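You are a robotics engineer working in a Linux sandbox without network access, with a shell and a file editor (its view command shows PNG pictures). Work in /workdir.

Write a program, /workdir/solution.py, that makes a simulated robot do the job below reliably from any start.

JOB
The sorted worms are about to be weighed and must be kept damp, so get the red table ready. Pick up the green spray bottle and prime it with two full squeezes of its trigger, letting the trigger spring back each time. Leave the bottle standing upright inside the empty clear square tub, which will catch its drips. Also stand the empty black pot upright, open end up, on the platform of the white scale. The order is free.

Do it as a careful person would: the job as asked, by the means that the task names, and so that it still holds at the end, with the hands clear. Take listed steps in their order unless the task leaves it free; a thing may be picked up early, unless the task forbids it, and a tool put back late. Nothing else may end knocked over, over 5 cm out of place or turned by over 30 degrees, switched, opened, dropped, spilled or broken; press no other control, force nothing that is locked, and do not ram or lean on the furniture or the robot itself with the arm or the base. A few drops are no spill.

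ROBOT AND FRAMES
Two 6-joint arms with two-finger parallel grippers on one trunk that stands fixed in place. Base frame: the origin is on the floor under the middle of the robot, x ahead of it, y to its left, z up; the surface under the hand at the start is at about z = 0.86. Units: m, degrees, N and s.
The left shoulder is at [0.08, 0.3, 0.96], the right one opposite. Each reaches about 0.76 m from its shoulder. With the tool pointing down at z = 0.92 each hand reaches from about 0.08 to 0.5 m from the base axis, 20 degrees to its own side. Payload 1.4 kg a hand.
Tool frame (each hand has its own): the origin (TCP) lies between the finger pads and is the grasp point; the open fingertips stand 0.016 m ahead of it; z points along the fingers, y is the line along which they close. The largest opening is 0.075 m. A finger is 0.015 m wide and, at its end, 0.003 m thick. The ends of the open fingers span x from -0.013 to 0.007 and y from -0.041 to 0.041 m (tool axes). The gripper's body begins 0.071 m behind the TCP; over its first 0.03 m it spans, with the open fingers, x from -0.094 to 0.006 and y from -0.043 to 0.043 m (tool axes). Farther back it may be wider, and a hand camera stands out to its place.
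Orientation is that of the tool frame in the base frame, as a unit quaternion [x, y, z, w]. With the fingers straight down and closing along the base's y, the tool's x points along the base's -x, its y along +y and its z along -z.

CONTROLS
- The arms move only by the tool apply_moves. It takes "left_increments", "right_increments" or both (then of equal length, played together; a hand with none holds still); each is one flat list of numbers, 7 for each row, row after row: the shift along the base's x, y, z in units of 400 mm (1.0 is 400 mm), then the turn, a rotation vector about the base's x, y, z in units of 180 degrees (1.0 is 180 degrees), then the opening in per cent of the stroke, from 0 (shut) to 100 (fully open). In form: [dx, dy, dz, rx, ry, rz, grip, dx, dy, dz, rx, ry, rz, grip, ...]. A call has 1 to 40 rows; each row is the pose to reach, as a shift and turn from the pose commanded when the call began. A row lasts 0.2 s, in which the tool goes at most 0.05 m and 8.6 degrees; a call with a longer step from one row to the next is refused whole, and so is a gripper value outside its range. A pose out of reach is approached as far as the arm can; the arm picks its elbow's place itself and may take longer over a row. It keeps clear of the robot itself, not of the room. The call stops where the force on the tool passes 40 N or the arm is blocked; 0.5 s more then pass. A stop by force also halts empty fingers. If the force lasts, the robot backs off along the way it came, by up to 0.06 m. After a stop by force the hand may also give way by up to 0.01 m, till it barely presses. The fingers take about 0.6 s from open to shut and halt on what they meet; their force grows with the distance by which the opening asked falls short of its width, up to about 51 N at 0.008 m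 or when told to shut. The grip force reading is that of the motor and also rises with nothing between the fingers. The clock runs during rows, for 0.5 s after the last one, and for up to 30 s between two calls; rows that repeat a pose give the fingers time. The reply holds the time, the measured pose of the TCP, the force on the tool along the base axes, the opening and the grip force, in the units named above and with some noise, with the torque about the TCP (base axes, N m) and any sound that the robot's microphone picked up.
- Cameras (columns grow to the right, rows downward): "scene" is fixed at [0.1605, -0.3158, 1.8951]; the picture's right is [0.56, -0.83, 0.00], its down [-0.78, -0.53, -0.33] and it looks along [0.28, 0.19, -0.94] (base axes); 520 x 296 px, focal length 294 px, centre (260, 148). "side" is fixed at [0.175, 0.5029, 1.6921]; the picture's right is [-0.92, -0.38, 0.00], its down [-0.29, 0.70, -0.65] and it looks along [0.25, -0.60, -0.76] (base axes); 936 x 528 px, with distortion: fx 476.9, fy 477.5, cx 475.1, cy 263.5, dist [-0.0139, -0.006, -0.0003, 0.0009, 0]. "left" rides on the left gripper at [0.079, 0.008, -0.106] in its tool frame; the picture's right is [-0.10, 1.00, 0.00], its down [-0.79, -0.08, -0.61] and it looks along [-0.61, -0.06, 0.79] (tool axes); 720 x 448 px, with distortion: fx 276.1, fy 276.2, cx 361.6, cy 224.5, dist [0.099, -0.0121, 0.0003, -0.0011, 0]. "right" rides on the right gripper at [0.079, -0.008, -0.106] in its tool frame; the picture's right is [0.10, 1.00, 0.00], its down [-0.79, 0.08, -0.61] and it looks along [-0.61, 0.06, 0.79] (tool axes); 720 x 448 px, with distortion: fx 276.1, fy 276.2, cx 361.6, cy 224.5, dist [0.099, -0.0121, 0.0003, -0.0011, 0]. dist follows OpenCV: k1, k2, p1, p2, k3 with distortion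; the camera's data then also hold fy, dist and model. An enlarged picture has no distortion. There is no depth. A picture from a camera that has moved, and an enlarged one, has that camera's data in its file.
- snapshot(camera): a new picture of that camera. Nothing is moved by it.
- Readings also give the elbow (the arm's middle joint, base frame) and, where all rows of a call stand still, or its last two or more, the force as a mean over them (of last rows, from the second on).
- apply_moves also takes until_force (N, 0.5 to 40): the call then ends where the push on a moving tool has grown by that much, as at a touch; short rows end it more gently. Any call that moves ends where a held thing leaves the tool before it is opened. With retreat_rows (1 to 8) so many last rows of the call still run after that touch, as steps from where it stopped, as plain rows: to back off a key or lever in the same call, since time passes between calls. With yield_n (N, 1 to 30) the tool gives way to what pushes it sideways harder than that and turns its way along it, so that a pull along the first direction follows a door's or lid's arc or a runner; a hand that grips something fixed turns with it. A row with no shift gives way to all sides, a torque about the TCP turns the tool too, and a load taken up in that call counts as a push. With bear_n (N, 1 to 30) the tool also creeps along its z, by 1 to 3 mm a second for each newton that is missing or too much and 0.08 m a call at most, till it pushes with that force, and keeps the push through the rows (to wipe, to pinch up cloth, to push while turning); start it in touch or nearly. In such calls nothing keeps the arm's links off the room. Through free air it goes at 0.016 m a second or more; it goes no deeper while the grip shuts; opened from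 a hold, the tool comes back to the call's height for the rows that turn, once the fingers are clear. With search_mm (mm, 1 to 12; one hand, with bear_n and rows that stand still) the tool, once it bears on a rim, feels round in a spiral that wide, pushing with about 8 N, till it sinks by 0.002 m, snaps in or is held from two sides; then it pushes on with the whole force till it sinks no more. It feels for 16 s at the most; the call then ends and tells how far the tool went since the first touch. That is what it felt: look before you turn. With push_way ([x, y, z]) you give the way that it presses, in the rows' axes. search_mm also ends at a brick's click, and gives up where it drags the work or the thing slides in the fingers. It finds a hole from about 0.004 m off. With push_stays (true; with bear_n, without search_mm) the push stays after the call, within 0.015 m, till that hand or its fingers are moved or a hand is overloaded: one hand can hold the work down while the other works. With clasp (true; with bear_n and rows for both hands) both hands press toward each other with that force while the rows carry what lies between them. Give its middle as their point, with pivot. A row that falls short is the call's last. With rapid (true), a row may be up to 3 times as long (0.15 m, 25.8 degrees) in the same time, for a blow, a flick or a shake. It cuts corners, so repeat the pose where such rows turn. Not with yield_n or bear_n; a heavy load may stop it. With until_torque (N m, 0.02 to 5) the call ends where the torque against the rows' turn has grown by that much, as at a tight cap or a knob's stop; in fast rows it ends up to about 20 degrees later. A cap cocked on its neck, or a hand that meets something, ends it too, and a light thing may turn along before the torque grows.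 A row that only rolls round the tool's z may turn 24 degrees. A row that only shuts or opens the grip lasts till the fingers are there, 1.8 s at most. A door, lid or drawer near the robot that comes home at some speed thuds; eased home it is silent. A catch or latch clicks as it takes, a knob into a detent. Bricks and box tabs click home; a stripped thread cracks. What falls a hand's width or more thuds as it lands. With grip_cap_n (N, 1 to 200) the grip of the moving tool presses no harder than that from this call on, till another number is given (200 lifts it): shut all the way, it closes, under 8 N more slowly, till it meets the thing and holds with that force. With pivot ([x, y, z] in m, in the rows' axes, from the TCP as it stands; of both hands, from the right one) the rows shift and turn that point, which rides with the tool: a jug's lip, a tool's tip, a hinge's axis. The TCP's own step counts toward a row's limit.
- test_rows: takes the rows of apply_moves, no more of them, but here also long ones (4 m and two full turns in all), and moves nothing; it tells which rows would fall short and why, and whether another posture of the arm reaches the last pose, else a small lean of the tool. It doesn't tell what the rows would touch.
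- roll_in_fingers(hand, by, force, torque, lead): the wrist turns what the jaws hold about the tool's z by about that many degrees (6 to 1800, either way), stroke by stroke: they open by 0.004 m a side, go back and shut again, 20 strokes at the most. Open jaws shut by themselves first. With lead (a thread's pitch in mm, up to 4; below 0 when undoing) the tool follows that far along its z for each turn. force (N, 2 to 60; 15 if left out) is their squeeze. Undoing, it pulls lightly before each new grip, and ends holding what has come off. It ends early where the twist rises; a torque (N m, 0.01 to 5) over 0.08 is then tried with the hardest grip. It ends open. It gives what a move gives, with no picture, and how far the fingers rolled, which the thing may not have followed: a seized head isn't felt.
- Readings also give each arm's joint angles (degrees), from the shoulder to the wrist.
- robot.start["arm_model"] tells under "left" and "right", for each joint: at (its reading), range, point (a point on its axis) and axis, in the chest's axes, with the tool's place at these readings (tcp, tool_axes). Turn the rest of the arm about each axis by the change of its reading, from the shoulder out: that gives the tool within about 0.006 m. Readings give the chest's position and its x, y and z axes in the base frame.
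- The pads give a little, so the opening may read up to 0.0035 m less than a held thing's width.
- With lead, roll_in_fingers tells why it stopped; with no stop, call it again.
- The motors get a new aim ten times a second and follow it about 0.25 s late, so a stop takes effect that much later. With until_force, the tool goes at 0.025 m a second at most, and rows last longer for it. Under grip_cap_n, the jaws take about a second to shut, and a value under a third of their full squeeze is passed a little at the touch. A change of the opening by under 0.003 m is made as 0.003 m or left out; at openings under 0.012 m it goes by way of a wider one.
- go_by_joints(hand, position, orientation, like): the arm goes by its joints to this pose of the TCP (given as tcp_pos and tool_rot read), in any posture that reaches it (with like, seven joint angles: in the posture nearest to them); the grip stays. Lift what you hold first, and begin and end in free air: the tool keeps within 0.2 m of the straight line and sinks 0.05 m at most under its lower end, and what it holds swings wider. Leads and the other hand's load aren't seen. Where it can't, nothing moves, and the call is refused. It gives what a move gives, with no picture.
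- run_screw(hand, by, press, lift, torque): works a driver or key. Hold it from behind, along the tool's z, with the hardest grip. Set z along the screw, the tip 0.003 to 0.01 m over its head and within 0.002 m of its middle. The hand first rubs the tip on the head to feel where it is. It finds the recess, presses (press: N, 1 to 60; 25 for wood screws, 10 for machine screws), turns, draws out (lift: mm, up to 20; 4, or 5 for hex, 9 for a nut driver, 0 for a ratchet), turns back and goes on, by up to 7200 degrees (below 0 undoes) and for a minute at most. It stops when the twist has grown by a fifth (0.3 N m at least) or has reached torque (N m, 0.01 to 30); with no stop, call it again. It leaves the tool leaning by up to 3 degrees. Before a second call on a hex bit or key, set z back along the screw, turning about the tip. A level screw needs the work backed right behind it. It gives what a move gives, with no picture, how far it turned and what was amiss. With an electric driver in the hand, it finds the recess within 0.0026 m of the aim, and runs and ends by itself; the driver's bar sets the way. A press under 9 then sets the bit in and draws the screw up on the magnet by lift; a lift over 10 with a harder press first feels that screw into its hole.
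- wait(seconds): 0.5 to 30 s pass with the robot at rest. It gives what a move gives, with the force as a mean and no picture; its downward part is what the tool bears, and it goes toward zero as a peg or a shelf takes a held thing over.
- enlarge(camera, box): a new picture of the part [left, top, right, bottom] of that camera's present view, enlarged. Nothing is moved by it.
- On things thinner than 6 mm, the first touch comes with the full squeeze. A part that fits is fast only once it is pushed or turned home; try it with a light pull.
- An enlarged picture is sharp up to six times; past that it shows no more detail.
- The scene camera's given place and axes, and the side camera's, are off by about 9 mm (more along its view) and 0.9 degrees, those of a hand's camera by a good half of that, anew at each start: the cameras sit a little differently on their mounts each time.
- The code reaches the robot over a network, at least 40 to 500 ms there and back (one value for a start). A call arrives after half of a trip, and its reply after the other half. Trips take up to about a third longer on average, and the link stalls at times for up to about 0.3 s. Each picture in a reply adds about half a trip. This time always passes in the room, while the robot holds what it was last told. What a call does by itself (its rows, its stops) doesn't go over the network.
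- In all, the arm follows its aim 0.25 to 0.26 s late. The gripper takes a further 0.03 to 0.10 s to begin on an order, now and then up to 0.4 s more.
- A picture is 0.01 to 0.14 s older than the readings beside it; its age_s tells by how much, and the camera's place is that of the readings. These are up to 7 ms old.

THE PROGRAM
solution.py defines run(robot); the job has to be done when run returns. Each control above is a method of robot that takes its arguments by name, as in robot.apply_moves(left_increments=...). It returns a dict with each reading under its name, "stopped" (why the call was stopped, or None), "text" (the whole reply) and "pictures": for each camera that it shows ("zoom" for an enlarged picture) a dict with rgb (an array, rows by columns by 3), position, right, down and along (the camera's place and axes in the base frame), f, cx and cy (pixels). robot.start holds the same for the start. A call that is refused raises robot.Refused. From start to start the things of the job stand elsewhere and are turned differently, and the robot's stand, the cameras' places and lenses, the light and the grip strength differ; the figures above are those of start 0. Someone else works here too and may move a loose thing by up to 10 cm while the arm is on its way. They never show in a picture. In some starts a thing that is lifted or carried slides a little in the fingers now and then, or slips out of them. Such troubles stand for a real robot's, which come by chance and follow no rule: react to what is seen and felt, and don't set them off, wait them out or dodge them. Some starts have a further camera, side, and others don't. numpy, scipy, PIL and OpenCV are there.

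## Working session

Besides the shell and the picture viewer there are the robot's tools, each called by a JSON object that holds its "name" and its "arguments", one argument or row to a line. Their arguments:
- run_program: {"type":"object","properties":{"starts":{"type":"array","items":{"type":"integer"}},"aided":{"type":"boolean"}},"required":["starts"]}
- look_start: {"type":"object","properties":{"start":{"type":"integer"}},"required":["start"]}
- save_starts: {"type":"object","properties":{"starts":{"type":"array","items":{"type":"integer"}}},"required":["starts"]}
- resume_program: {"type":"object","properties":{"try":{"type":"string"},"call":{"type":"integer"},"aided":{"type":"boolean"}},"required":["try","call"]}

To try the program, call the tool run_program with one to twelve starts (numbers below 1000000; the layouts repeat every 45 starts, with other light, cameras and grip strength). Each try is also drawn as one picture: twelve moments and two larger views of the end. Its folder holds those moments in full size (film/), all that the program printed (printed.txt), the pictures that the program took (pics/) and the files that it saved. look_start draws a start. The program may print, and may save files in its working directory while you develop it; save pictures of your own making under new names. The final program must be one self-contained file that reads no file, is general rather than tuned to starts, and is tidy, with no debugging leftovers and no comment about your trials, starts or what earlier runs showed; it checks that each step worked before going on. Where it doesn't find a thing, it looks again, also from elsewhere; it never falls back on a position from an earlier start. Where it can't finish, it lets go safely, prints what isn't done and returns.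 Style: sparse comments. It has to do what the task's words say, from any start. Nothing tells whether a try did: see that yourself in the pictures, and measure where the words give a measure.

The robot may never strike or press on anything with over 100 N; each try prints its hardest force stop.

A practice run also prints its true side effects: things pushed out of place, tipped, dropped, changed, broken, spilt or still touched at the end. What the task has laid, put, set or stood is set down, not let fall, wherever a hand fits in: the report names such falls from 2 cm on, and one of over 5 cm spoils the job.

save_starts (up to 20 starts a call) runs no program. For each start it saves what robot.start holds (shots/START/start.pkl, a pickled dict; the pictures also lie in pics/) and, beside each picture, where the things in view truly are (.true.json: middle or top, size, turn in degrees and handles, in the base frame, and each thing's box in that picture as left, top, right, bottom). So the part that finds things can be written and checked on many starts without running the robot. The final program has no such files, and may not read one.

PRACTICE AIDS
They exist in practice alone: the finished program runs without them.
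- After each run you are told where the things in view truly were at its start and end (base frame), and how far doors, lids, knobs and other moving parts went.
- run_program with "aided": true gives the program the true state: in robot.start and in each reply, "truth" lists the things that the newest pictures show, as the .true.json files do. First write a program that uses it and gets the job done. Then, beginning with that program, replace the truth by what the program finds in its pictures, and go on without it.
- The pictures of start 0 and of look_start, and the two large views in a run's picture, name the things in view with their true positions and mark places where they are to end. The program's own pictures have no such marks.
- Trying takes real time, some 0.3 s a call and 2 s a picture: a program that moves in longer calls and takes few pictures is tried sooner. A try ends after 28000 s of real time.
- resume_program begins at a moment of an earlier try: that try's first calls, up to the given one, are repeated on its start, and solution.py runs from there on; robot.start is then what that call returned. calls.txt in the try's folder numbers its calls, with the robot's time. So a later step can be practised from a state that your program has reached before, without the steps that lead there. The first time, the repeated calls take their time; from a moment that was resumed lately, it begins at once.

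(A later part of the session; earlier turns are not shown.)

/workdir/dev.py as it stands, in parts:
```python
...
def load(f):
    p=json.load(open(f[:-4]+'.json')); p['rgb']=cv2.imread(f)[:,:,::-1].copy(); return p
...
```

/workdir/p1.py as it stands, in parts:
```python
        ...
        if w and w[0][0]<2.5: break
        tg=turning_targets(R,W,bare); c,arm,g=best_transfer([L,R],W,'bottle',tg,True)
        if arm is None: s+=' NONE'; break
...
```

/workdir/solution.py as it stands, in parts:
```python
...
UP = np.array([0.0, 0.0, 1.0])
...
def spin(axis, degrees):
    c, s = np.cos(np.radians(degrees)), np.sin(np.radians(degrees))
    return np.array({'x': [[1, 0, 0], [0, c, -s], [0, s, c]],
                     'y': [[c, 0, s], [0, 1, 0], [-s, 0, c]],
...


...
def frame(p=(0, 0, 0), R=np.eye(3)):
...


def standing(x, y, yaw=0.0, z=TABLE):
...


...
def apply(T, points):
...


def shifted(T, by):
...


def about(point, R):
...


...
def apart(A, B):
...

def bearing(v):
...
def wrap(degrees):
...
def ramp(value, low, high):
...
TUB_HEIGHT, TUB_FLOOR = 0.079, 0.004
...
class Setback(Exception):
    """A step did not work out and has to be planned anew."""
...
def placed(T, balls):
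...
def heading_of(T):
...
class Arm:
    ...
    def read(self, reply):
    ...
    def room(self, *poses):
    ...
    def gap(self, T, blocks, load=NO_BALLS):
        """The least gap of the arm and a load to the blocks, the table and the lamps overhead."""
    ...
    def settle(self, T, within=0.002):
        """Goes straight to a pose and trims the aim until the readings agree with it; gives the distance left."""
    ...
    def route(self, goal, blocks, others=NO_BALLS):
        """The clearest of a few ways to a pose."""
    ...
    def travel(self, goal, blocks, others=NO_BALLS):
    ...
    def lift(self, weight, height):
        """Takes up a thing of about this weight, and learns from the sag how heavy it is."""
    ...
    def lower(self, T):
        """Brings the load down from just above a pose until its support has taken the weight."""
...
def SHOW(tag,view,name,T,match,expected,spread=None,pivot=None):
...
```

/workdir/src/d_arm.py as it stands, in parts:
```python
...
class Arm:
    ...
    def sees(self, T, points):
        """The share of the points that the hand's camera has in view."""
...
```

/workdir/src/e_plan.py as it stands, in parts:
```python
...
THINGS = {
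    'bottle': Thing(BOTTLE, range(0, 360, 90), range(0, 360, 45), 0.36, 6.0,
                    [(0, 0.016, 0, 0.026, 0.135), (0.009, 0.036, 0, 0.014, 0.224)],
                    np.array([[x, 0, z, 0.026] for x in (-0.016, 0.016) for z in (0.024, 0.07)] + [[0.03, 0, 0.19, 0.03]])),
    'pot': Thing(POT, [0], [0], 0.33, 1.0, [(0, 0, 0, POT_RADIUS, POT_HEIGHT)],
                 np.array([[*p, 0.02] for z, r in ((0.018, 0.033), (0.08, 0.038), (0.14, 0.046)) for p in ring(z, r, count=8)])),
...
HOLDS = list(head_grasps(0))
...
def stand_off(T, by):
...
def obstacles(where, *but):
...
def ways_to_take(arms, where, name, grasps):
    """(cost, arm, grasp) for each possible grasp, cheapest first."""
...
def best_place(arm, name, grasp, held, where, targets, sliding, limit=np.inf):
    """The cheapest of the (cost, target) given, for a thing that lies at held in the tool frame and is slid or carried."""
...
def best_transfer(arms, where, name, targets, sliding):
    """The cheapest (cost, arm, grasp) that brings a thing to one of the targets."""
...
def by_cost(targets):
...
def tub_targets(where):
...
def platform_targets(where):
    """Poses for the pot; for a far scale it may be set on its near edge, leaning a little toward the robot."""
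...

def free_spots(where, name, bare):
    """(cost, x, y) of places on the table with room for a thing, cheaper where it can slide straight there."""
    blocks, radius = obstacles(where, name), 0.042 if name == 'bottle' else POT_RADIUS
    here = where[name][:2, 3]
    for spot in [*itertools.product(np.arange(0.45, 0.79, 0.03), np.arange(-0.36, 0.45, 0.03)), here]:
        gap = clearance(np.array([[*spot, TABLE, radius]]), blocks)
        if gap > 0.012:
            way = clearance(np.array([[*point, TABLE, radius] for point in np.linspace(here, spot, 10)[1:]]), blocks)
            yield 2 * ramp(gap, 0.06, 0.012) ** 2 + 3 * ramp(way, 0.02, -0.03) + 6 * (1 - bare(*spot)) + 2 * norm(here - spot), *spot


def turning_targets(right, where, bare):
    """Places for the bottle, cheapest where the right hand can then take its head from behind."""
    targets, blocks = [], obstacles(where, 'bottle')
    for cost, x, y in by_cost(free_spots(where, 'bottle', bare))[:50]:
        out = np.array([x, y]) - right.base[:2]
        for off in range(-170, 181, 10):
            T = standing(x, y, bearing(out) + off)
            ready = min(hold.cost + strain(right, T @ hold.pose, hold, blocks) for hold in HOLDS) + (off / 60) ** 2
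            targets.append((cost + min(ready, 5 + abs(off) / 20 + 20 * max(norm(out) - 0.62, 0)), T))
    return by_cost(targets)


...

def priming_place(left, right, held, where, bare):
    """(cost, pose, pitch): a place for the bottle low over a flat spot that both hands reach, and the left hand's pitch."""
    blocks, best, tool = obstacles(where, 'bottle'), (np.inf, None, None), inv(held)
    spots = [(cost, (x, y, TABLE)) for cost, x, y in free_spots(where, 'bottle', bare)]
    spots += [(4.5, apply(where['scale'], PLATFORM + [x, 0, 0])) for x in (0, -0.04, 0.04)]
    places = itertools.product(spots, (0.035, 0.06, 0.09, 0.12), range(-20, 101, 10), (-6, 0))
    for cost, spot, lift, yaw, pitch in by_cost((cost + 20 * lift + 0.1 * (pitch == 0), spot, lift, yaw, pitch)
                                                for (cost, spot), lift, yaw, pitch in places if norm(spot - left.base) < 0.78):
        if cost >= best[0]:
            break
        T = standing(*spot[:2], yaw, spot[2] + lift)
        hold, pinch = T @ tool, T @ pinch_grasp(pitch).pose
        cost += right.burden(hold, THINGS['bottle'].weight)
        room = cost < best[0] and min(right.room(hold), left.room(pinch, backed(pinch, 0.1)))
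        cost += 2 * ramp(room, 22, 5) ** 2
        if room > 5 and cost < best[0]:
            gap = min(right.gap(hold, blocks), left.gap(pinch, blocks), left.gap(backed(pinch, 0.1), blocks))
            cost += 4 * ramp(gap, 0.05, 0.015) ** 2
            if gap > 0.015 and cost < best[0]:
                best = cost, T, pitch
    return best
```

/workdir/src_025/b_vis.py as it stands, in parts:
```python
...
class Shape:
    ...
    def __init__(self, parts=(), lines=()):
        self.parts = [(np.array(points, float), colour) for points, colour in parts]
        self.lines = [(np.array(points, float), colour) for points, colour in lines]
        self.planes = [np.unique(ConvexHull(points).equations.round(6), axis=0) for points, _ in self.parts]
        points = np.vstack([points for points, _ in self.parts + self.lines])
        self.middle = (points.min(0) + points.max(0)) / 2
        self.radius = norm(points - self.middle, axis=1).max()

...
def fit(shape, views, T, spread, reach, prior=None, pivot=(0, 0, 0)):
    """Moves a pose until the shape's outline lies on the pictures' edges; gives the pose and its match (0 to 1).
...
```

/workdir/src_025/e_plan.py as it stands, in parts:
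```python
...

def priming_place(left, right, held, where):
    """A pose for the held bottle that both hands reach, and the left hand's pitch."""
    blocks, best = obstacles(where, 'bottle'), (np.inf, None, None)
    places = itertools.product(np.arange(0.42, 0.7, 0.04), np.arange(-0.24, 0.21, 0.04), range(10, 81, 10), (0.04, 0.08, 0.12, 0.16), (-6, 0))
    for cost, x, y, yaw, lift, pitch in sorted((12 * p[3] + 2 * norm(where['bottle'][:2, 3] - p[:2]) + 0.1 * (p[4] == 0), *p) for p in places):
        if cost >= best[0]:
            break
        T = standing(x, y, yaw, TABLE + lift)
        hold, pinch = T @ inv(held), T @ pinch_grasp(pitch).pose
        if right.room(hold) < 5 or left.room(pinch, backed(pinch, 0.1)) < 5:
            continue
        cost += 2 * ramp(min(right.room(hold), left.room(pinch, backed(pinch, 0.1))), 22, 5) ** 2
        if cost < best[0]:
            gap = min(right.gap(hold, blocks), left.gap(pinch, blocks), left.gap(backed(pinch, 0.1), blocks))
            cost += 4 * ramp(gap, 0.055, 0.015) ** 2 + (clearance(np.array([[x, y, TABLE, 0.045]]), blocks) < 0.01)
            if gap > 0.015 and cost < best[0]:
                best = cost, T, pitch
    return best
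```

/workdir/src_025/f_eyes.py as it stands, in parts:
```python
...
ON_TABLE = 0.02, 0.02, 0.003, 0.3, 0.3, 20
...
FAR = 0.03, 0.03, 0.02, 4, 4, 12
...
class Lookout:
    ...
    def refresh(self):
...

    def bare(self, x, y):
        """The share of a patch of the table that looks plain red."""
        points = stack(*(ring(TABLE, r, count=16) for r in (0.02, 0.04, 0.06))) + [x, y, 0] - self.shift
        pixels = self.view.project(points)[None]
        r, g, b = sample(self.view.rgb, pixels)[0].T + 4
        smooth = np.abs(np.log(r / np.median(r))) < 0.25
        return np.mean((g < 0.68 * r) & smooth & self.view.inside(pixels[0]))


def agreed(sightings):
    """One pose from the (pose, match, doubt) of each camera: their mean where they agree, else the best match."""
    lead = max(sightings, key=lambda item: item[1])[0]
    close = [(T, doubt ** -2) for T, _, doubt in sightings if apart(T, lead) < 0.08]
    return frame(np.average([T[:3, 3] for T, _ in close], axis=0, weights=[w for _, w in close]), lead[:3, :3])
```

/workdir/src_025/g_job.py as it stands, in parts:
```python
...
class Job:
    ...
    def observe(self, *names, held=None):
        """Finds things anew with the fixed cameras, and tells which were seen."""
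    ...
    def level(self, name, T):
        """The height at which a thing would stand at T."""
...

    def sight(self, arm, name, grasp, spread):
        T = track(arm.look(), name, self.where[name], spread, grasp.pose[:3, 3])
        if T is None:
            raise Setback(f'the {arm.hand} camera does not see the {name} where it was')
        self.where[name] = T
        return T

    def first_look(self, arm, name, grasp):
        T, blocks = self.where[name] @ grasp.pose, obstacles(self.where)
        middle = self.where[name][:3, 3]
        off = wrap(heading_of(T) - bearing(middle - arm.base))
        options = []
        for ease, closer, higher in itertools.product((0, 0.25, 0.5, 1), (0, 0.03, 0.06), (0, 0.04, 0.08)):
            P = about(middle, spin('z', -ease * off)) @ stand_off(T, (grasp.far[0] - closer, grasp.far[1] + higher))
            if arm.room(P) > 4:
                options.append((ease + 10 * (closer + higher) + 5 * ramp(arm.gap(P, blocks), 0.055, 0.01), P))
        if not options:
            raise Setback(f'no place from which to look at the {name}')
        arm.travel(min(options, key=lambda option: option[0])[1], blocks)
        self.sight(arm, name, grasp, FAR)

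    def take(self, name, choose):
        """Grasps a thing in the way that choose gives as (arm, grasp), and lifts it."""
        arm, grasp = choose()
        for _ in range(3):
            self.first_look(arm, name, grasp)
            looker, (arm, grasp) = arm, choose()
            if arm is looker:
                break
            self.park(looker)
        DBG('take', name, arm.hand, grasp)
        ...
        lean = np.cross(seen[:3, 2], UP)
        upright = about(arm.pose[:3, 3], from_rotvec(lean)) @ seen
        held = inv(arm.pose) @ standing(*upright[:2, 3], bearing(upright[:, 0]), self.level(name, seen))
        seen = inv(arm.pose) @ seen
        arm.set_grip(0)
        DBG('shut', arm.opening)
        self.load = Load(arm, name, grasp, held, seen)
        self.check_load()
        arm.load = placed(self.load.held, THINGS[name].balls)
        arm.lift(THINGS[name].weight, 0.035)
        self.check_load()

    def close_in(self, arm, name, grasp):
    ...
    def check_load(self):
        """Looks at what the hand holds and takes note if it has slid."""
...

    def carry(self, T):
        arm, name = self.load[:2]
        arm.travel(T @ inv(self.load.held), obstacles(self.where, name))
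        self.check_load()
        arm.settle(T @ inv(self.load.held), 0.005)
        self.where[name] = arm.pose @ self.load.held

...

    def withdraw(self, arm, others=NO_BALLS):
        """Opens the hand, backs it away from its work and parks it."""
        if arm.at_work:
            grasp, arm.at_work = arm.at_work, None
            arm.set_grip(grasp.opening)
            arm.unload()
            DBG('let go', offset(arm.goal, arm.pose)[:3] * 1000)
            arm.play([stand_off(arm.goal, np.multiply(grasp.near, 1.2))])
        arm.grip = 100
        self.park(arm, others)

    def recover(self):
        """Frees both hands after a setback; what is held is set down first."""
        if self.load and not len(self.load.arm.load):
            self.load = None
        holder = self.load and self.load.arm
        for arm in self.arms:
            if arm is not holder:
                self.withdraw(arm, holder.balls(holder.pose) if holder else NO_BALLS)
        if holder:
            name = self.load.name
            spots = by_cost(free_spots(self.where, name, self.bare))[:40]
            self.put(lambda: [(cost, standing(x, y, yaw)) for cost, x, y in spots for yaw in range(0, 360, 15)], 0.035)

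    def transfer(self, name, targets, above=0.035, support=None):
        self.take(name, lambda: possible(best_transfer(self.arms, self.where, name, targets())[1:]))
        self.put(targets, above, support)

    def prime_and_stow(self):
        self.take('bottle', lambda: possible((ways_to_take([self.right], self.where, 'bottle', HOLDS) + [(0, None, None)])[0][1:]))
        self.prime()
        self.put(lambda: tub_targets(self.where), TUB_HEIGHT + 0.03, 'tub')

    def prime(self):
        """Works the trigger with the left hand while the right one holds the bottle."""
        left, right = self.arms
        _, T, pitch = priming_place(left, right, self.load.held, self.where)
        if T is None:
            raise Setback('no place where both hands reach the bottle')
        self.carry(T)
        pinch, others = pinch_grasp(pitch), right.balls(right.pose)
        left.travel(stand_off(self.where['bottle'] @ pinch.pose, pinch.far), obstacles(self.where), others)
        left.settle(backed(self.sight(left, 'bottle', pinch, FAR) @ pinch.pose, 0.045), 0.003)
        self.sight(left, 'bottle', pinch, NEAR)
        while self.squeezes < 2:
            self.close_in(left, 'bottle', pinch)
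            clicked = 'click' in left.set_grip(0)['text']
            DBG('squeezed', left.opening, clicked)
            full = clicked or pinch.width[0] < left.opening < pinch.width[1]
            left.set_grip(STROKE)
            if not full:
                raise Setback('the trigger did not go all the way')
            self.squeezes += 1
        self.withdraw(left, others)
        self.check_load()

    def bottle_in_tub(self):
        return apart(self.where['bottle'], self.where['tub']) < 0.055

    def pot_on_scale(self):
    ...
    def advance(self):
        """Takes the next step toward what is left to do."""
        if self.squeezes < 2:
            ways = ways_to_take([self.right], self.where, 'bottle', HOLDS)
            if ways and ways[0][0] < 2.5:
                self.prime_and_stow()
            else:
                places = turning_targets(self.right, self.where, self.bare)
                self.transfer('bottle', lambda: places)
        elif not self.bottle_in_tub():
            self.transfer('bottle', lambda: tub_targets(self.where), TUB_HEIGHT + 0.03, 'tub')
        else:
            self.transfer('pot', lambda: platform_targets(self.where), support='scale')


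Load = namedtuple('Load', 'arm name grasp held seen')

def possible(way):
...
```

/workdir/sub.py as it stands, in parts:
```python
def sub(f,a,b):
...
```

View /workdir/view/m.jpg

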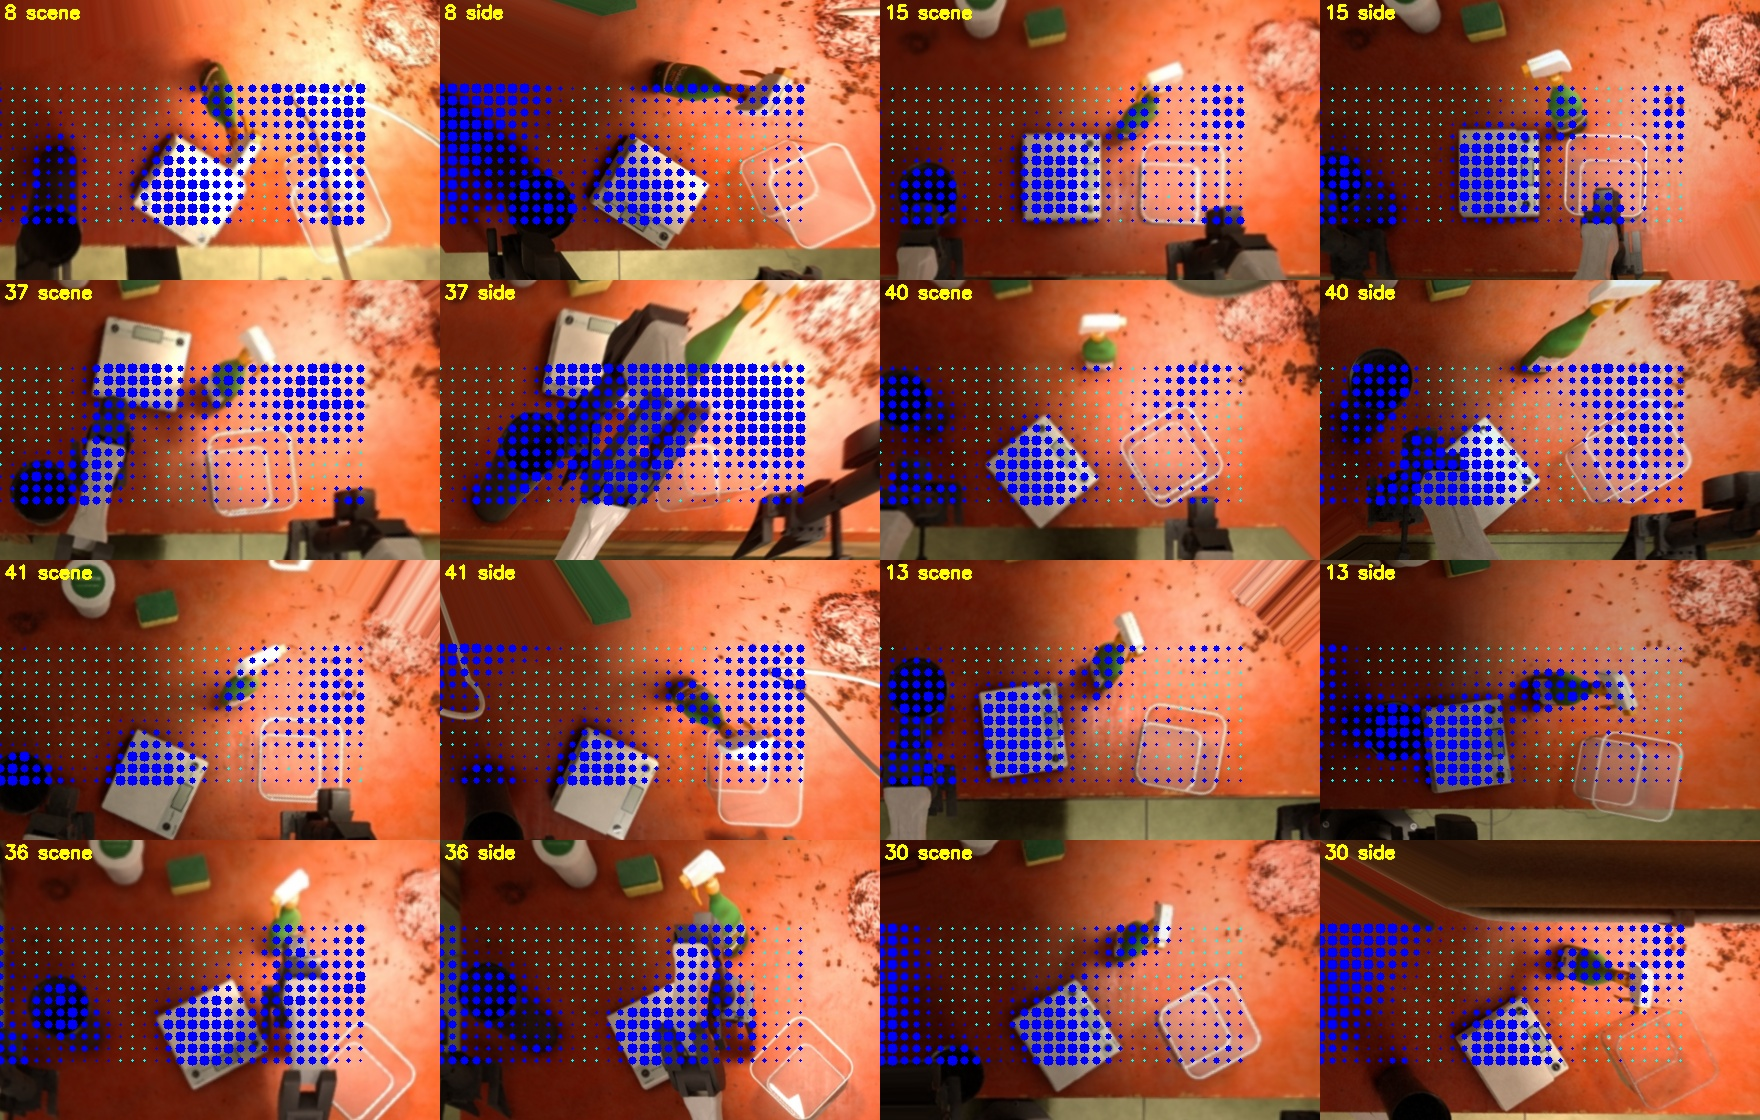

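```bash
cd /workdir && python3 - <<'E'
from sub import sub
sub('e_plan.py',"def free_spots(where, name, bare):","def free_spots(where, name):")
sub('e_plan.py',"np.arange(0.45, 0.79, 0.03), np.arange(-0.36, 0.45, 0.03)","np.arange(0.48, 0.76, 0.03), np.arange(-0.33, 0.4, 0.03)")
sub('e_plan.py'," + 6 * (1 - bare(*spot))","")
sub('e_plan.py',"def turning_targets(right, where, bare):","def turning_targets(right, where):")
sub('e_plan.py',"by_cost(free_spots(where, 'bottle', bare))[:50]","by_cost(free_spots(where, 'bottle'))[:50]")
sub('e_plan.py',"def priming_place(left, right, held, where, bare):","def priming_place(left, right, held, where):")
sub('e_plan.py',"in free_spots(where, 'bottle', bare)]","in free_spots(where, 'bottle')]")
s=open('src/f_eyes.py').read()
a=s.index("    def bare(self"); b=s.index("def agreed(")
s=s[:a]+'''    def confirms(self, name, T):
        """Whether a new picture still shows a thing at T."""
        self.refresh()
        seen, match = fit(THINGS[name].shape, [self.view], shifted(T, -self.shift), ON_TABLE, 0.012)
        SHOW(self.camera + ' confirm', self.view, name, seen, match, shifted(T, -self.shift))
        return match > THINGS[name].match and apart(shifted(seen, self.shift), T) < 0.015


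'''+s[b:]
open('src/f_eyes.py','w').write(s)

s=open('src/g_job.py').read()
a=s.index("    def bare(self"); b=s.index("    def sight(self")
s=s[:a]+s[b:]
a=s.index("    def first_look(self"); b=s.index("    def take(self")
s=s[:a]+'''    def first_look(self, arm, name, grasp):
        """Looks at a thing from a safe distance, from about where the hand will come."""
        T, blocks = self.where[name] @ grasp.pose, obstacles(self.where)
        middle, points = self.where[name][:3, 3], apply(self.where[name], THINGS[name].shape.points)
        off, options = wrap(heading_of(T) - bearing(middle - arm.base)), []
        for ease, closer, higher, dip in itertools.product((0, 0.25, 0.5, 1), (0, 0.03, 0.06), (0, 0.04, 0.08), (0, 12, 24, 36)):
            P = about(middle, spin('z', -ease * off)) @ stand_off(T, (grasp.far[0] - closer, grasp.far[1] + higher))
            P = P @ frame(R=spin('y', dip))
            if arm.room(P) > 4:
                tight = 5 * ramp(arm.gap(P, blocks), 0.055, 0.01) + 6 * ramp(arm.sees(P, points), 0.7, 0.1)
                options.append((ease + 15 * closer + 8 * higher + dip / 40 + tight, P))
        if not options:
            raise Setback(f'no place from which to look at the {name}')
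        arm.travel(by_cost(options)[0][1], blocks)
        self.sight(arm, name, grasp, FAR)

'''+s[b:]
s=s.replace('''gives as (arm, grasp), and lifts it."""''','''gives as (arm, grasp)."""''')
s=s.replace('''        arm.load = placed(self.load.held, THINGS[name].balls)
        arm.lift(THINGS[name].weight, 0.035)
        self.check_load()
''','''        arm.load = placed(self.load.held, THINGS[name].balls)
''')
a=s.index("    def carry(self"); b=s.index("    def withdraw(self")
s=s[:a]+'''    def slide(self, T):
        """Draws the load over the table with most of its weight taken."""
        arm, name = self.load[:2]
        arm.travel(T @ inv(self.load.held), obstacles(self.where, name), weight=0.65 * THINGS[name].weight, level=True)
        self.check_load()

    def carry(self, T):
        arm, name = self.load[:2]
        arm.travel(T @ inv(self.load.held), obstacles(self.where, name), weight=THINGS[name].weight)
        self.check_load()

    def hold_at(self, T, within):
        """Trims the load's place to a pose close by, and gives the distance left."""
        arm, name = self.load[:2]
        left = arm.settle(T @ inv(self.load.held), within)
        self.where[name] = arm.pose @ self.load.held
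        return left

    def best_target(self, targets, sliding=False):
        arm, name, grasp, held, _ = self.load
        yaw = bearing(self.where[name][:, 0])
        options = by_cost((cost + 0.003 * abs(wrap(bearing(T[:, 0]) - yaw)), T) for cost, T in targets)
        target = best_place(arm, name, grasp, held, self.where, options, sliding)[1]
        if target is None:
            raise Setback(f'no place in reach for the {name}')
        return target

    def put_on(self, support, targets, above):
        """Carries the load over the best of targets(), sees that the support is still there, and sets it down."""
        name = self.load.name
        self.observe(support, held=(name, self.where[name]))
        for _ in range(4):
            target = self.best_target(targets())
            self.carry(shifted(target, above * UP))
            if name == 'bottle' and any(lookout.confirms(support, self.where[support]) for lookout in self.lookouts):
                break
            self.observe(support, held=(name, self.where[name]))
            hovering, target = target, self.best_target(targets())
            if apart(hovering, target) < 0.035:
                break
        self.hold_at(shifted(target, above * UP), 0.006)
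        self.put_down(target)

    def put_down(self, T):
        arm, name = self.load[:2]
        if self.where[name][2, 3] > T[2, 3] + 0.02 and self.hold_at(shifted(T, 0.02 * UP), 0.004) > 0.025:
            raise Setback(f'the {name} does not come down')
        arm.lower(T @ inv(self.load.held))
        self.where[name], self.load = T, None
        self.withdraw(arm)

'''+s[b:]
a=s.index("        if holder:\n"); b=s.index("        pinch, others = pinch_grasp")
s=s[:a]+'''        if holder:
            name = self.load.name
            T = self.where[name] = holder.pose @ self.load.held
            target = standing(*T[:2, 3], bearing(T[:, 0]), self.level(name, T))
            if T[2, 3] > target[2, 3] + 0.015:
                spots = by_cost(free_spots(self.where, name))[:40]
                target = self.best_target([(cost, standing(x, y, yaw)) for cost, x, y in spots for yaw in range(0, 360, 15)])
                self.carry(shifted(target, 0.03 * UP))
            self.put_down(target)

    def take_for(self, name, targets, sliding=False):
        self.take(name, lambda: possible(best_transfer(self.arms, self.where, name, targets, sliding)[1:]))

    def turn_bottle(self):
        """Slides and turns the bottle toward where the right hand can take its head from behind."""
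        self.take_for('bottle', turning_targets(self.right, self.where), sliding=True)
        self.observe('scale', 'tub', held=('bottle', self.where['bottle']))
        target = self.best_target(turning_targets(self.right, self.where), sliding=True)
        self.slide(target)
        self.put_down(target)

    def stow_bottle(self):
        if not self.load:
            self.take_for('bottle', tub_targets(self.where))
        self.put_on('tub', lambda: tub_targets(self.where), TUB_HEIGHT + 0.025)

    def stand_pot(self):
        self.take_for('pot', platform_targets(self.where))
        self.carry(shifted(self.where['pot'], 0.025 * UP))
        self.put_on('scale', lambda: platform_targets(self.where), 0.03)

    def prime(self):
        """Lifts the bottle with the right hand and works its trigger with the left."""
        left, right = self.arms
        self.take('bottle', lambda: possible((ways_to_take([right], self.where, 'bottle', HOLDS) + [(0, None, None)])[0][1:]))
        self.observe('scale', 'tub', held=('bottle', self.where['bottle']))
        _, T, pitch = priming_place(left, right, self.load.held, self.where)
        if T is None:
            raise Setback('no place where both hands reach the bottle')
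        below = standing(*T[:2, 3], bearing(T[:, 0]))
        if right.route(right.goal, below @ inv(self.load.held), obstacles(self.where, 'bottle'), right.load, level=True):
            self.slide(below)
        self.carry(T)
        self.hold_at(T, 0.006)
'''+s[b:]
a=s.index("            if ways and ways[0][0] < 2.5:"); b=s.index("Load = namedtuple")
s=s[:a]+'''            if ways and ways[0][0] < 2.5:
                self.prime()
                self.stow_bottle()
            else:
                self.turn_bottle()
        elif not self.bottle_in_tub():
            self.stow_bottle()
        else:
            self.stand_pot()


'''+s[b:]
open('src/g_job.py','w').write(s)
sub('b_vis.py','''        points = np.vstack([points for points, _ in self.parts + self.lines])
        self.middle = (points.min(0) + points.max(0)) / 2
        self.radius = norm(points - self.middle, axis=1).max()''','''        self.points = np.vstack([points for points, _ in self.parts + self.lines])
        self.middle = (self.points.min(0) + self.points.max(0)) / 2
        self.radius = norm(self.points - self.middle, axis=1).max()''')
E
sed -i 's/,W,bare)/,W)/; /bare=lambda/d; /looks=\[/d' p1.py; python3 p1.py 0 2 15; python3 build.py; python3 -m pyflakes solution.py 2>/dev/null | head
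```

```text
 2 d0.78 al 103 [15.5 r z0.14 a-100 p-9 h3 >0.72,-0.21] [2.6 r z0.20 a0 p5 h51 >0.72,-0.21] 2s hold 0.0 prime 1.9 0.66,-0.12,0.04 y50 slid 0s tub 0.0 | pot 0.0
15 d0.65 al 102 [18.4 r z0.14 a-160 p-0 h-58 >0.72,-0.33] [6.1 r z0.14 a90 p-0 h-60 >0.72,-0.33] 2s hold 0.6 prime 4.2 0.66,-0.15,0.04 y60 slid 0s tub 0.0 | pot 0.0
```

{"name": "run_program", "arguments": {
  "starts": [1,2,4,7,12,15,25,34],
  "aided": true
}}

```text
start 1: the program ran to its end; ended at 323 s after 199 calls; force stops 0; side effects: none; picture: runs/029_start1/film.png
truly, at the start (base frame, m): water mister middle [0.824, -0.174, 0.972], turned -100.0 degrees; water mister trigger middle [0.83, -0.143, 1.04], turned to -0.0 degrees (shut 0.0, open 20.0); weigh tub top [0.535, -0.436, 0.864], turned 11.0 degrees; black pot middle [0.481, 0.341, 0.936], turned -45.0 degrees; scale platform top [0.713, 0.089, 0.889], turned 105.0 degrees; clear weighing tub middle [0.535, -0.436, 0.899], turned 11.0 degrees
truly, at the end (base frame, m): water mister middle [0.541, -0.421, 0.976], turned -149.0 degrees; water mister trigger middle [0.568, -0.406, 1.044], turned to -0.0 degrees (shut 0.0, open 20.0); weigh tub top [0.535, -0.436, 0.864], turned 11.0 degrees; black pot middle [0.722, 0.102, 0.966], turned -88.0 degrees; scale platform top [0.713, 0.089, 0.889], turned 104.0 degrees
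truly, parts that move: water mister trigger turns from 0 (shut) to 20 (open) degrees: -0 at the start, -0 to 20 on the way, -0 at the end; scale power key slides from 0 (shut) to 2 (open) mm: -0 at the start, -0 to -0 on the way, -0 at the end; tare key slides from 0 (shut) to 2 (open) mm: -0 at the start, -0 to -0 on the way, -0 at the end; small lamp turns from -30 (shut) to 30 (open) degrees: 0 at the start, 0 to 0 on the way, 0 at the end; small lamp knob turns from 0 (shut) to 90 (open) degrees: 90 at the start, 90 to 90 on the way, 90 at the end
The job is done.

start 2: the program ran to its end; ended at 289 s after 201 calls; force stops 0; side effects: none; picture: runs/029_start2/film.png
truly, at the start (base frame, m): water mister middle [0.821, -0.161, 0.972], turned -67.0 degrees; water mister trigger middle [0.809, -0.133, 1.04], turned to -0.0 degrees (shut 0.0, open 20.0); weigh tub top [0.522, -0.243, 0.864], turned 109.0 degrees; black pot middle [0.439, 0.328, 0.936], turned -95.0 degrees; scale platform top [0.587, 0.07, 0.889], turned 22.0 degrees; scale middle [0.596, 0.047, 0.875], turned 22.0 degrees; clear weighing tub middle [0.522, -0.243, 0.899], turned 109.0 degrees; scale power key middle [0.547, -0.047, 0.882], slid to -0.0 (shut 0.0, open 0.002); tare key middle [0.697, 0.015, 0.882], slid to -0.0 (shut 0.0, open 0.002)
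truly, at the end (base frame, m): water mister middle [0.525, -0.239, 0.976], turned -131.0 degrees; water mister trigger middle [0.545, -0.216, 1.044], turned to -0.0 degrees (shut 0.0, open 20.0); weigh tub top [0.522, -0.243, 0.864], turned 109.0 degrees; black pot middle [0.601, 0.063, 0.966], turned -139.0 degrees; scale platform top [0.587, 0.07, 0.889], turned 22.0 degrees
truly, parts that move: water mister trigger turns from 0 (shut) to 20 (open) degrees: -0 at the start, -0 to 20 on the way, -0 at the end; scale power key slides from 0 (shut) to 2 (open) mm: -0 at the start, -0 to -0 on the way, -0 at the end; tare key slides from 0 (shut) to 2 (open) mm: -0 at the start, -0 to -0 on the way, -0 at the end; small lamp turns from -30 (shut) to 30 (open) degrees: 0 at the start, 0 to 0 on the way, 0 at the end; small lamp knob turns from 0 (shut) to 90 (open) degrees: 90 at the start, 90 to 90 on the way, 90 at the end
The job is done.

start 4: the program ran to its end; ended at 290 s after 178 calls; force stops 0; side effects: none; picture: runs/029_start4/film.png
truly, at the start (base frame, m): water mister middle [0.624, -0.137, 0.972], turned 107.0 degrees; water mister trigger middle [0.633, -0.167, 1.04], turned to -0.0 degrees (shut 0.0, open 20.0); weigh tub top [0.571, -0.307, 0.864], turned 86.0 degrees; black pot middle [0.458, 0.278, 0.936], turned -85.0 degrees; scale platform top [0.698, 0.123, 0.889], turned -1.0 degrees; clear weighing tub middle [0.571, -0.307, 0.899], turned 86.0 degrees; scale power key middle [0.615, 0.033, 0.882], slid to -0.0 (shut 0.0, open 0.002); scale middle [0.698, 0.1, 0.875], turned -1.0 degrees
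truly, at the end (base frame, m): water mister middle [0.579, -0.297, 0.976], turned -119.0 degrees; water mister trigger middle [0.595, -0.271, 1.044], turned to -0.0 degrees (shut 0.0, open 20.0); weigh tub top [0.571, -0.306, 0.864], turned 86.0 degrees; black pot middle [0.707, 0.118, 0.966], turned -125.0 degrees
truly, parts that move: water mister trigger turns from 0 (shut) to 20 (open) degrees: -0 at the start, -0 to 20 on the way, -0 at the end; scale power key slides from 0 (shut) to 2 (open) mm: -0 at the start, -0 to -0 on the way, -0 at the end; tare key slides from 0 (shut) to 2 (open) mm: -0 at the start, -0 to -0 on the way, -0 at the end; small lamp turns from -30 (shut) to 30 (open) degrees: 0 at the start, 0 to 0 on the way, 0 at the end; small lamp knob turns from 0 (shut) to 90 (open) degrees: 90 at the start, 90 to 90 on the way, 90 at the end; big lamp turns from -30 (shut) to 30 (open) degrees: -0 at the start, -0 to -0 on the way, -0 at the end; big lamp knob turns from 0 (shut) to 90 (open) degrees: 90 at the start, 90 to 90 on the way, 90 at the end
The job is done.

start 7: the program ran to its end; ended at 411 s after 252 calls; force stops 0; side effects: none; picture: runs/029_start7/film.png
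truly, at the start (base frame, m): water mister middle [0.571, -0.08, 0.972], turned 127.0 degrees; water mister trigger middle [0.589, -0.104, 1.04], turned to -0.0 degrees (shut 0.0, open 20.0); weigh tub top [0.374, -0.199, 0.864], turned -12.0 degrees; black pot middle [0.429, 0.246, 0.936], turned 49.0 degrees; scale platform top [0.628, 0.213, 0.889], turned 79.0 degrees; clear weighing tub middle [0.374, -0.199, 0.899], turned -12.0 degrees; scale middle [0.651, 0.209, 0.875], turned 79.0 degrees; tare key middle [0.734, 0.276, 0.882], slid to -0.0 (shut 0.0, open 0.002); scale power key middle [0.704, 0.117, 0.882], slid to -0.0 (shut 0.0, open 0.002)
truly, at the end (base frame, m): water mister middle [0.39, -0.183, 0.976], turned -119.0 degrees; water mister trigger middle [0.405, -0.156, 1.044], turned to -0.0 degrees (shut 0.0, open 20.0); black pot middle [0.637, 0.21, 0.966], turned 109.0 degrees
truly, parts that move: water mister trigger turns from 0 (shut) to 20 (open) degrees: -0 at the start, -0 to 20 on the way, -0 at the end; tare key slides from 0 (shut) to 2 (open) mm: -0 at the start, -0 to -0 on the way, -0 at the end; scale power key slides from 0 (shut) to 2 (open) mm: -0 at the start, -0 to -0 on the way, -0 at the end; small lamp turns from -30 (shut) to 30 (open) degrees: 0 at the start, 0 to 0 on the way, 0 at the end; small lamp knob turns from 0 (shut) to 90 (open) degrees: 90 at the start, 90 to 90 on the way, 90 at the end
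The job is done.

start 12: the program ran to its end; ended at 313 s after 242 calls; force stops 0; side effects: none; picture: runs/029_start12/film.png
truly, at the start (base frame, m): water mister middle [0.74, -0.225, 0.972], turned 173.0 degrees; water mister trigger middle [0.771, -0.229, 1.04], turned to -0.0 degrees (shut 0.0, open 20.0); weigh tub top [0.455, -0.407, 0.864], turned -31.0 degrees; black pot middle [0.448, 0.197, 0.936], turned -10.0 degrees; scale platform top [0.671, 0.046, 0.889], turned 67.0 degrees; clear weighing tub middle [0.455, -0.407, 0.899], turned -31.0 degrees; scale power key middle [0.724, -0.065, 0.882], slid to -0.0 (shut 0.0, open 0.002); scale middle [0.693, 0.036, 0.875], turned 67.0 degrees
truly, at the end (base frame, m): water mister middle [0.456, -0.406, 0.976], turned -142.0 degrees; water mister trigger middle [0.48, -0.386, 1.044], turned to -0.0 degrees (shut 0.0, open 20.0); weigh tub top [0.456, -0.406, 0.864], turned -31.0 degrees; black pot middle [0.67, 0.043, 0.966], turned -64.0 degrees
truly, parts that move: water mister trigger turns from 0 (shut) to 20 (open) degrees: -0 at the start, -0 to 20 on the way, -0 at the end; scale power key slides from 0 (shut) to 2 (open) mm: -0 at the start, -0 to -0 on the way, -0 at the end; tare key slides from 0 (shut) to 2 (open) mm: -0 at the start, -0 to -0 on the way, -0 at the end; small lamp turns from -30 (shut) to 30 (open) degrees: 0 at the start, 0 to 0 on the way, 0 at the end; small lamp knob turns from 0 (shut) to 90 (open) degrees: 90 at the start, 90 to 90 on the way, 90 at the end
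The job is done.

start 15: the program ran to its end; ended at 467 s after 334 calls; force stops 0; side effects: none; picture: runs/029_start15/film.png
truly, at the start (base frame, m): water mister middle [0.696, -0.17, 0.972], turned -67.0 degrees; water mister trigger middle [0.684, -0.142, 1.04], turned to -0.0 degrees (shut 0.0, open 20.0); weigh tub top [0.534, -0.274, 0.864], turned -92.0 degrees; black pot middle [0.484, 0.312, 0.936], turned 21.0 degrees; scale platform top [0.571, 0.023, 0.889], turned 0.0 degrees; clear weighing tub middle [0.534, -0.274, 0.899], turned -92.0 degrees; scale power key middle [0.49, -0.069, 0.882], slid to -0.0 (shut 0.0, open 0.002); scale middle [0.571, 0.0, 0.875], turned 0.0 degrees; tare key middle [0.652, -0.069, 0.882], slid to -0.0 (shut 0.0, open 0.002)
truly, at the end (base frame, m): water mister middle [0.697, -0.172, 0.972], turned -66.0 degrees; water mister trigger middle [0.684, -0.144, 1.04], turned to -0.0 degrees (shut 0.0, open 20.0); weigh tub top [0.529, -0.272, 0.864], turned -93.0 degrees; black pot middle [0.484, 0.312, 0.936], turned 21.0 degrees; scale platform top [0.571, 0.023, 0.889], turned 0.0 degrees; scale power key middle [0.49, -0.069, 0.882], slid to -0.0 (shut 0.0, open 0.002); scale middle [0.571, 0.0, 0.875], turned 0.0 degrees; tare key middle [0.652, -0.069, 0.882], slid to -0.0 (shut 0.0, open 0.002); clear weighing tub middle [0.529, -0.272, 0.899], turned -93.0 degrees
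truly, parts that move: water mister trigger turns from 0 (shut) to 20 (open) degrees: -0 at the start, -0 to -0 on the way, -0 at the end; scale power key slides from 0 (shut) to 2 (open) mm: -0 at the start, -0 to -0 on the way, -0 at the end; tare key slides from 0 (shut) to 2 (open) mm: -0 at the start, -0 to -0 on the way, -0 at the end; small lamp turns from -30 (shut) to 30 (open) degrees: 0 at the start, 0 to 0 on the way, 0 at the end
Not done: prime the bottle, stand the bottle in the tub, stand the pot on the scale

start 25: the program ran to its end; ended at 206 s after 155 calls; force stops 0; side effects: none; picture: runs/029_start25/film.png
truly, at the start (base frame, m): water mister middle [0.684, -0.154, 0.972], turned -162.0 degrees; water mister trigger middle [0.713, -0.145, 1.04], turned to -0.0 degrees (shut 0.0, open 20.0); weigh tub top [0.498, -0.21, 0.864], turned 95.0 degrees; black pot middle [0.51, 0.307, 0.936], turned 91.0 degrees; scale platform top [0.663, 0.053, 0.889], turned 1.0 degrees; clear weighing tub middle [0.498, -0.21, 0.899], turned 95.0 degrees; scale power key middle [0.584, -0.041, 0.882], slid to -0.0 (shut 0.0, open 0.002); scale middle [0.663, 0.03, 0.875], turned 1.0 degrees
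truly, at the end (base frame, m): water mister middle [0.515, -0.217, 0.976], turned -128.0 degrees; water mister trigger middle [0.534, -0.193, 1.044], turned to -0.0 degrees (shut 0.0, open 20.0); weigh tub top [0.498, -0.21, 0.864], turned 95.0 degrees; black pot middle [0.67, 0.045, 0.966], turned 60.0 degrees; scale platform top [0.663, 0.053, 0.889], turned 1.0 degrees
truly, parts that move: water mister trigger turns from 0 (shut) to 20 (open) degrees: -0 at the start, -0 to 20 on the way, -0 at the end; scale power key slides from 0 (shut) to 2 (open) mm: -0 at the start, -0 to -0 on the way, -0 at the end; tare key slides from 0 (shut) to 2 (open) mm: -0 at the start, -0 to -0 on the way, -0 at the end; small lamp turns from -30 (shut) to 30 (open) degrees: 0 at the start, 0 to 0 on the way, 0 at the end
The job is done.

start 34: the program ran to its end; ended at 283 s after 188 calls; force stops 0; side effects: none; picture: runs/029_start34/film.png
truly, at the start (base frame, m): water mister middle [0.828, -0.16, 0.972], turned -157.0 degrees; water mister trigger middle [0.856, -0.148, 1.04], turned to -0.0 degrees (shut 0.0, open 20.0); weigh tub top [0.569, -0.282, 0.864], turned 174.0 degrees; black pot middle [0.437, 0.264, 0.936], turned 100.0 degrees; scale platform top [0.763, 0.108, 0.889], turned 27.0 degrees; clear weighing tub middle [0.569, -0.282, 0.899], turned 174.0 degrees
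truly, at the end (base frame, m): water mister middle [0.579, -0.268, 0.976], turned -120.0 degrees; water mister trigger middle [0.595, -0.242, 1.044], turned to -0.0 degrees (shut 0.0, open 20.0); weigh tub top [0.569, -0.281, 0.864], turned 174.0 degrees; black pot middle [0.753, 0.098, 0.966], turned 118.0 degrees
truly, parts that move: water mister trigger turns from 0 (shut) to 20 (open) degrees: -0 at the start, -0 to 20 on the way, -0 at the end; scale power key slides from 0 (shut) to 2 (open) mm: -0 at the start, -0 to -0 on the way, -0 at the end; tare key slides from 0 (shut) to 2 (open) mm: -0 at the start, -0 to -0 on the way, -0 at the end; small lamp turns from -30 (shut) to 30 (open) degrees: 0 at the start, 0 to 0 on the way, 0 at the end
The job is done.
```

```bash
cd /workdir && cp -r src src_029 && for n in 1 2 4 7 12 25 34; do echo "== $n"; ./l.sh 029_start$n/ 'Setback\|STOP\|take \|load \|squeez\|REACH\|confirm\|TEXT' 2>/dev/null | cut -c1-120; done 2>&1 | head -5; cat > l.sh <<'E'
#!/bin/bash
# l.sh RUN [pattern]: compact log
d=runs/$1; [ -d $d ] || d=$(ls -d runs/$1* | tail -1)
grep -v 'TEXT stops so far\|TEXT stopped\|# *[0-9]* \(scene\|side\) \(bottle\|pot\|scale\|tub\) 0.[5-9]\|^    [a-z~^]*[.(~]' $d/log.txt | grep -e "${2:-.}" | cut -c1-190
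E
for n in 1 2 4 7 12 25 34; do echo "== $n"; ./l.sh 029_start$n 'Setback\|STOP\|take \|squeez\|REACH\|confirm\|TEXT' | cut -c1-120; done; ./l.sh 029_start15 | grep -v observe | head -60
```

```text
== 1
== 2
== 4
== 7
== 12
== 1
46s take bottle right z0.142 a-70 p-9
111s take bottle right z0.205 a0 p15
  TEXT heard: click
173s squeezed 0.046 True
  TEXT heard: click
183s squeezed 0.0464 True
   #55 scene confirm tub 0.77 (0.545,-0.418,0.859 y10 t0) d[ 3.   1.1 -0.5]
254s take pot left z0.144 a0 p22
== 2
46s take bottle right z0.142 a-90 p-9
121s take bottle right z0.205 a0 p15
  TEXT heard: click
170s squeezed 0.0496 True
  TEXT heard: click
175s squeezed 0.048 True
   #54 scene confirm tub 0.81 (0.514,-0.247,0.858 y18 t0) d[-2.4 -1.1 -0.6]
233s take pot left z0.148 a0 p45
== 4
46s take bottle right z0.143 a70 p-0
106s take bottle right z0.205 a0 p15
  TEXT heard: click
154s squeezed 0.0478 True
  TEXT heard: click
162s squeezed 0.0472 True
   #50 scene confirm tub 0.66 (0.588,-0.292,0.858 y-3 t0) d[-4.8  4.5 -1.1]
227s take pot left z0.144 a0 p22
== 7
46s take bottle left z0.205 a0 p15
111s take bottle right z0.205 a0 p15
  STOPPED stopped in row 7 (right hand): the held thing left the tool; the commanded pose is now the measured one
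Setback: stopped in row 7 (right hand): the held thing left the tool; the commanded pose is now the measured one
168s take bottle right z0.205 a0 p15
  STOPPED stopped in row 9 (right hand): the held thing left the tool; the commanded pose is now the measured one
Setback: stopped in row 9 (right hand): the held thing left the tool; the commanded pose is now the measured one
222s take bottle right z0.205 a0 p15
  TEXT heard: click
270s squeezed 0.0486 True
  TEXT heard: click
276s squeezed 0.0483 True
   #89 scene confirm tub 0.73 (0.367,-0.209,0.859 y77 t0) d[ 3.3  0.7 -0.7]
346s take pot left z0.148 a0 p45
== 12
40s take bottle right z0.205 a0 p15
  STOPPED stopped in row 7 (right hand): the held thing left the tool; the commanded pose is now the measured one
Setback: stopped in row 7 (right hand): the held thing left the tool; the commanded pose is now the measured one
84s take bottle right z0.205 a0 p15
  STOPPED stopped in row 9 (right hand): the held thing left the tool; the commanded pose is now the measured one
Setback: stopped in row 9 (right hand): the held thing left the tool; the commanded pose is now the measured one
129s take bottle right z0.205 a0 p15
  TEXT heard: click
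170s squeezed 0.0487 True
  TEXT heard: click
175s squeezed 0.0479 True
   #70 scene confirm tub 0.70 (0.457,-0.416,0.860 y58 t0) d[8.4 6.5 0.3]
238s take pot left z0.144 a0 p22
Setback: the left camera does not see the pot where it was
264s take pot left z0.144 a0 p22
== 25
38s take bottle right z0.205 a0 p15
  TEXT heard: click
85s squeezed 0.0474 True
  TEXT heard: click
95s squeezed 0.0474 True
   #32 scene confirm tub 0.77 (0.502,-0.228,0.861 y5 t0) d[-1.   0.1  0.6]
149s take pot left z0.144 a0 p22
== 34
45s take bottle right z0.142 a-20 p-9
102s take bottle right z0.205 a0 p15
  TEXT heard: click
150s squeezed 0.0486 True
  TEXT heard: click
158s squeezed 0.0469 True
   #53 scene confirm tub 0.69 (0.547,-0.289,0.859 y84 t0) d[ 0.8 -1.7 -0.7]
221s take pot left z0.146 a0 p16
    truth water [0.696, -0.17, 0.972] -67.0 0 [0.86, 1.085]
    truth black [0.484, 0.312, 0.936] 21.0 0 [0.86, 1.013]
21s calibrate left 0.9204 [-0.1  1.8 -4.3]
29s calibrate right 0.9298 [-1.5 -0.9  4.3]
   #9 track bottle 0.74 (0.712,-0.173,0.848 y113 t3) d[ 30.    3.8 -11.8]
41s take bottle right z0.143 a-40 p-0
   #10 track bottle 0.53 (0.688,-0.182,0.854 y114 t8) d[-23.9  -8.8   6.3]
   #11 track bottle 0.51 (0.689,-0.179,0.856 y113 t8) d[0.8 3.  1.3]
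58s grasp error [10.   2.4  6.4] [-0.  -0.1 -0.5]
   #12 track bottle 0.50 (0.690,-0.178,0.857 y113 t8) d[0.7 0.5 1.1]
59s grasp error [9.5 0.7 8.4] [-0.  -0.8  0. ]
   #13 track bottle 0.51 (0.690,-0.178,0.857 y114 t8) d[-0.1  0.4 -0. ]
60s grasp error [8.3 0.3 4.7] [ 0.1 -0.4  0. ]
   #14 track bottle 0.49 (0.690,-0.178,0.857 y114 t8) d[ 0.9  0.  -0.2]
62s grasp error [10.  -0.6 10.3] [-0.  -1.1  0.1]
Setback: the right hand does not get to its place on the bottle
63s let go [ -9.2   0.8 -10.4]
   #23 track bottle 0.75 (0.708,-0.172,0.847 y112 t3) d[ 25.8   5.4 -12.4]
83s take bottle right z0.143 a-40 p-0
   #24 track bottle 0.54 (0.688,-0.183,0.853 y114 t8) d[-20.3 -11.1   5.9]
   #25 track bottle 0.51 (0.690,-0.179,0.856 y113 t8) d[2.5 3.5 2.9]
100s grasp error [8.5 2.6 7.7] [ 0.1 -0.1 -0.3]
   #26 track bottle 0.51 (0.691,-0.179,0.857 y114 t8) d[1.3 0.5 0.7]
102s grasp error [10.4  2.1 13.1] [-0.1 -0.6 -0.1]
   #27 track bottle 0.50 (0.691,-0.179,0.857 y114 t8) d[-0.1 -0.1  0.1]
103s grasp error [10.4  1.6 13. ] [-0.  -0.6 -0. ]
   #28 track bottle 0.51 (0.691,-0.179,0.857 y114 t8) d[-0.2  0.1  0.2]
104s grasp error [10.3  1.7 13.2] [-0.  -0.6 -0. ]
Setback: the right hand does not get to its place on the bottle
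106s let go [-10.3  -1.4 -13. ]
   #37 track bottle 0.76 (0.708,-0.172,0.848 y113 t3) d[ 26.6   4.6 -12.1]
127s take bottle right z0.143 a-40 p-0
   #38 track bottle 0.53 (0.689,-0.181,0.854 y114 t8) d[-19.4  -9.1   6.8]
   #39 track bottle 0.51 (0.692,-0.179,0.857 y114 t8) d[2.7 2.6 2.7]
144s grasp error [10.8  2.3  9.4] [-0.2 -0.7 -0.3]
   #40 track bottle 0.49 (0.691,-0.178,0.857 y113 t8) d[-0.4  0.5 -0. ]
146s grasp error [10.8 -0.6  5.2] [-0.3 -0.6 -0.2]
   #41 track bottle 0.49 (0.689,-0.177,0.857 y113 t8) d[-2.   0.9 -0.5]
147s grasp error [ 8.7 -1.5 -1.4] [ 0.1  0.3 -0. ]
    truth water [0.696, -0.171, 0.972] -67.0 0 [0.86, 1.085]
   #42 track bottle 0.48 (0.692,-0.180,0.857 y113 t8) d[ 2.4 -2.4  0.6]
149s grasp error [10.2 -2.3  6.6] [-0.4 -0.7  0.2]
Setback: the right hand does not get to its place on the bottle
151s let go [-7.2  1.  -2.9]
   #51 track bottle 0.76 (0.709,-0.173,0.848 y113 t3) d[ 26.8   4.7 -12.1]
170s take bottle right z0.143 a-40 p-0
   #52 track bottle 0.55 (0.690,-0.183,0.855 y114 t8) d[-19.3  -9.8   6.9]
   #53 track bottle 0.53 (0.688,-0.179,0.856 y114 t8) d[-1.6  4.1  1.6]
190s grasp error [13.7  8.7 -1.9] [-0.2  0.9 -1.3]
   #54 track bottle 0.48 (0.689,-0.179,0.856 y114 t8) d[ 1.1 -0.1 -0.2]
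192s grasp error [11.4 -0.7 -0. ] [ 0.   0.4 -0.5]
   #55 track bottle 0.49 (0.689,-0.178,0.856 y114 t8) d[0.1 0.2 0. ]
193s grasp error [11.4 -0.7 -0. ] [ 0.1  0.4 -0.5]
   #56 track bottle 0.49 (0.685,-0.178,0.849 y114 t9) d[-4.4  0.8 -7.4]
194s grasp error [ 8.9  0.5 -1.7] [-0.2 -0.2 -0.2]
Setback: the right hand does not get to its place on the bottle
196s let go [-9.5  0.6 -4.6]
   #65 track bottle 0.76 (0.710,-0.173,0.848 y113 t3) d[ 27.1   5.  -12. ]
216s take bottle right z0.143 a-40 p-0
   #66 track bottle 0.53 (0.689,-0.184,0.854 y114 t8) d[-20.3 -10.8   5.7]
```

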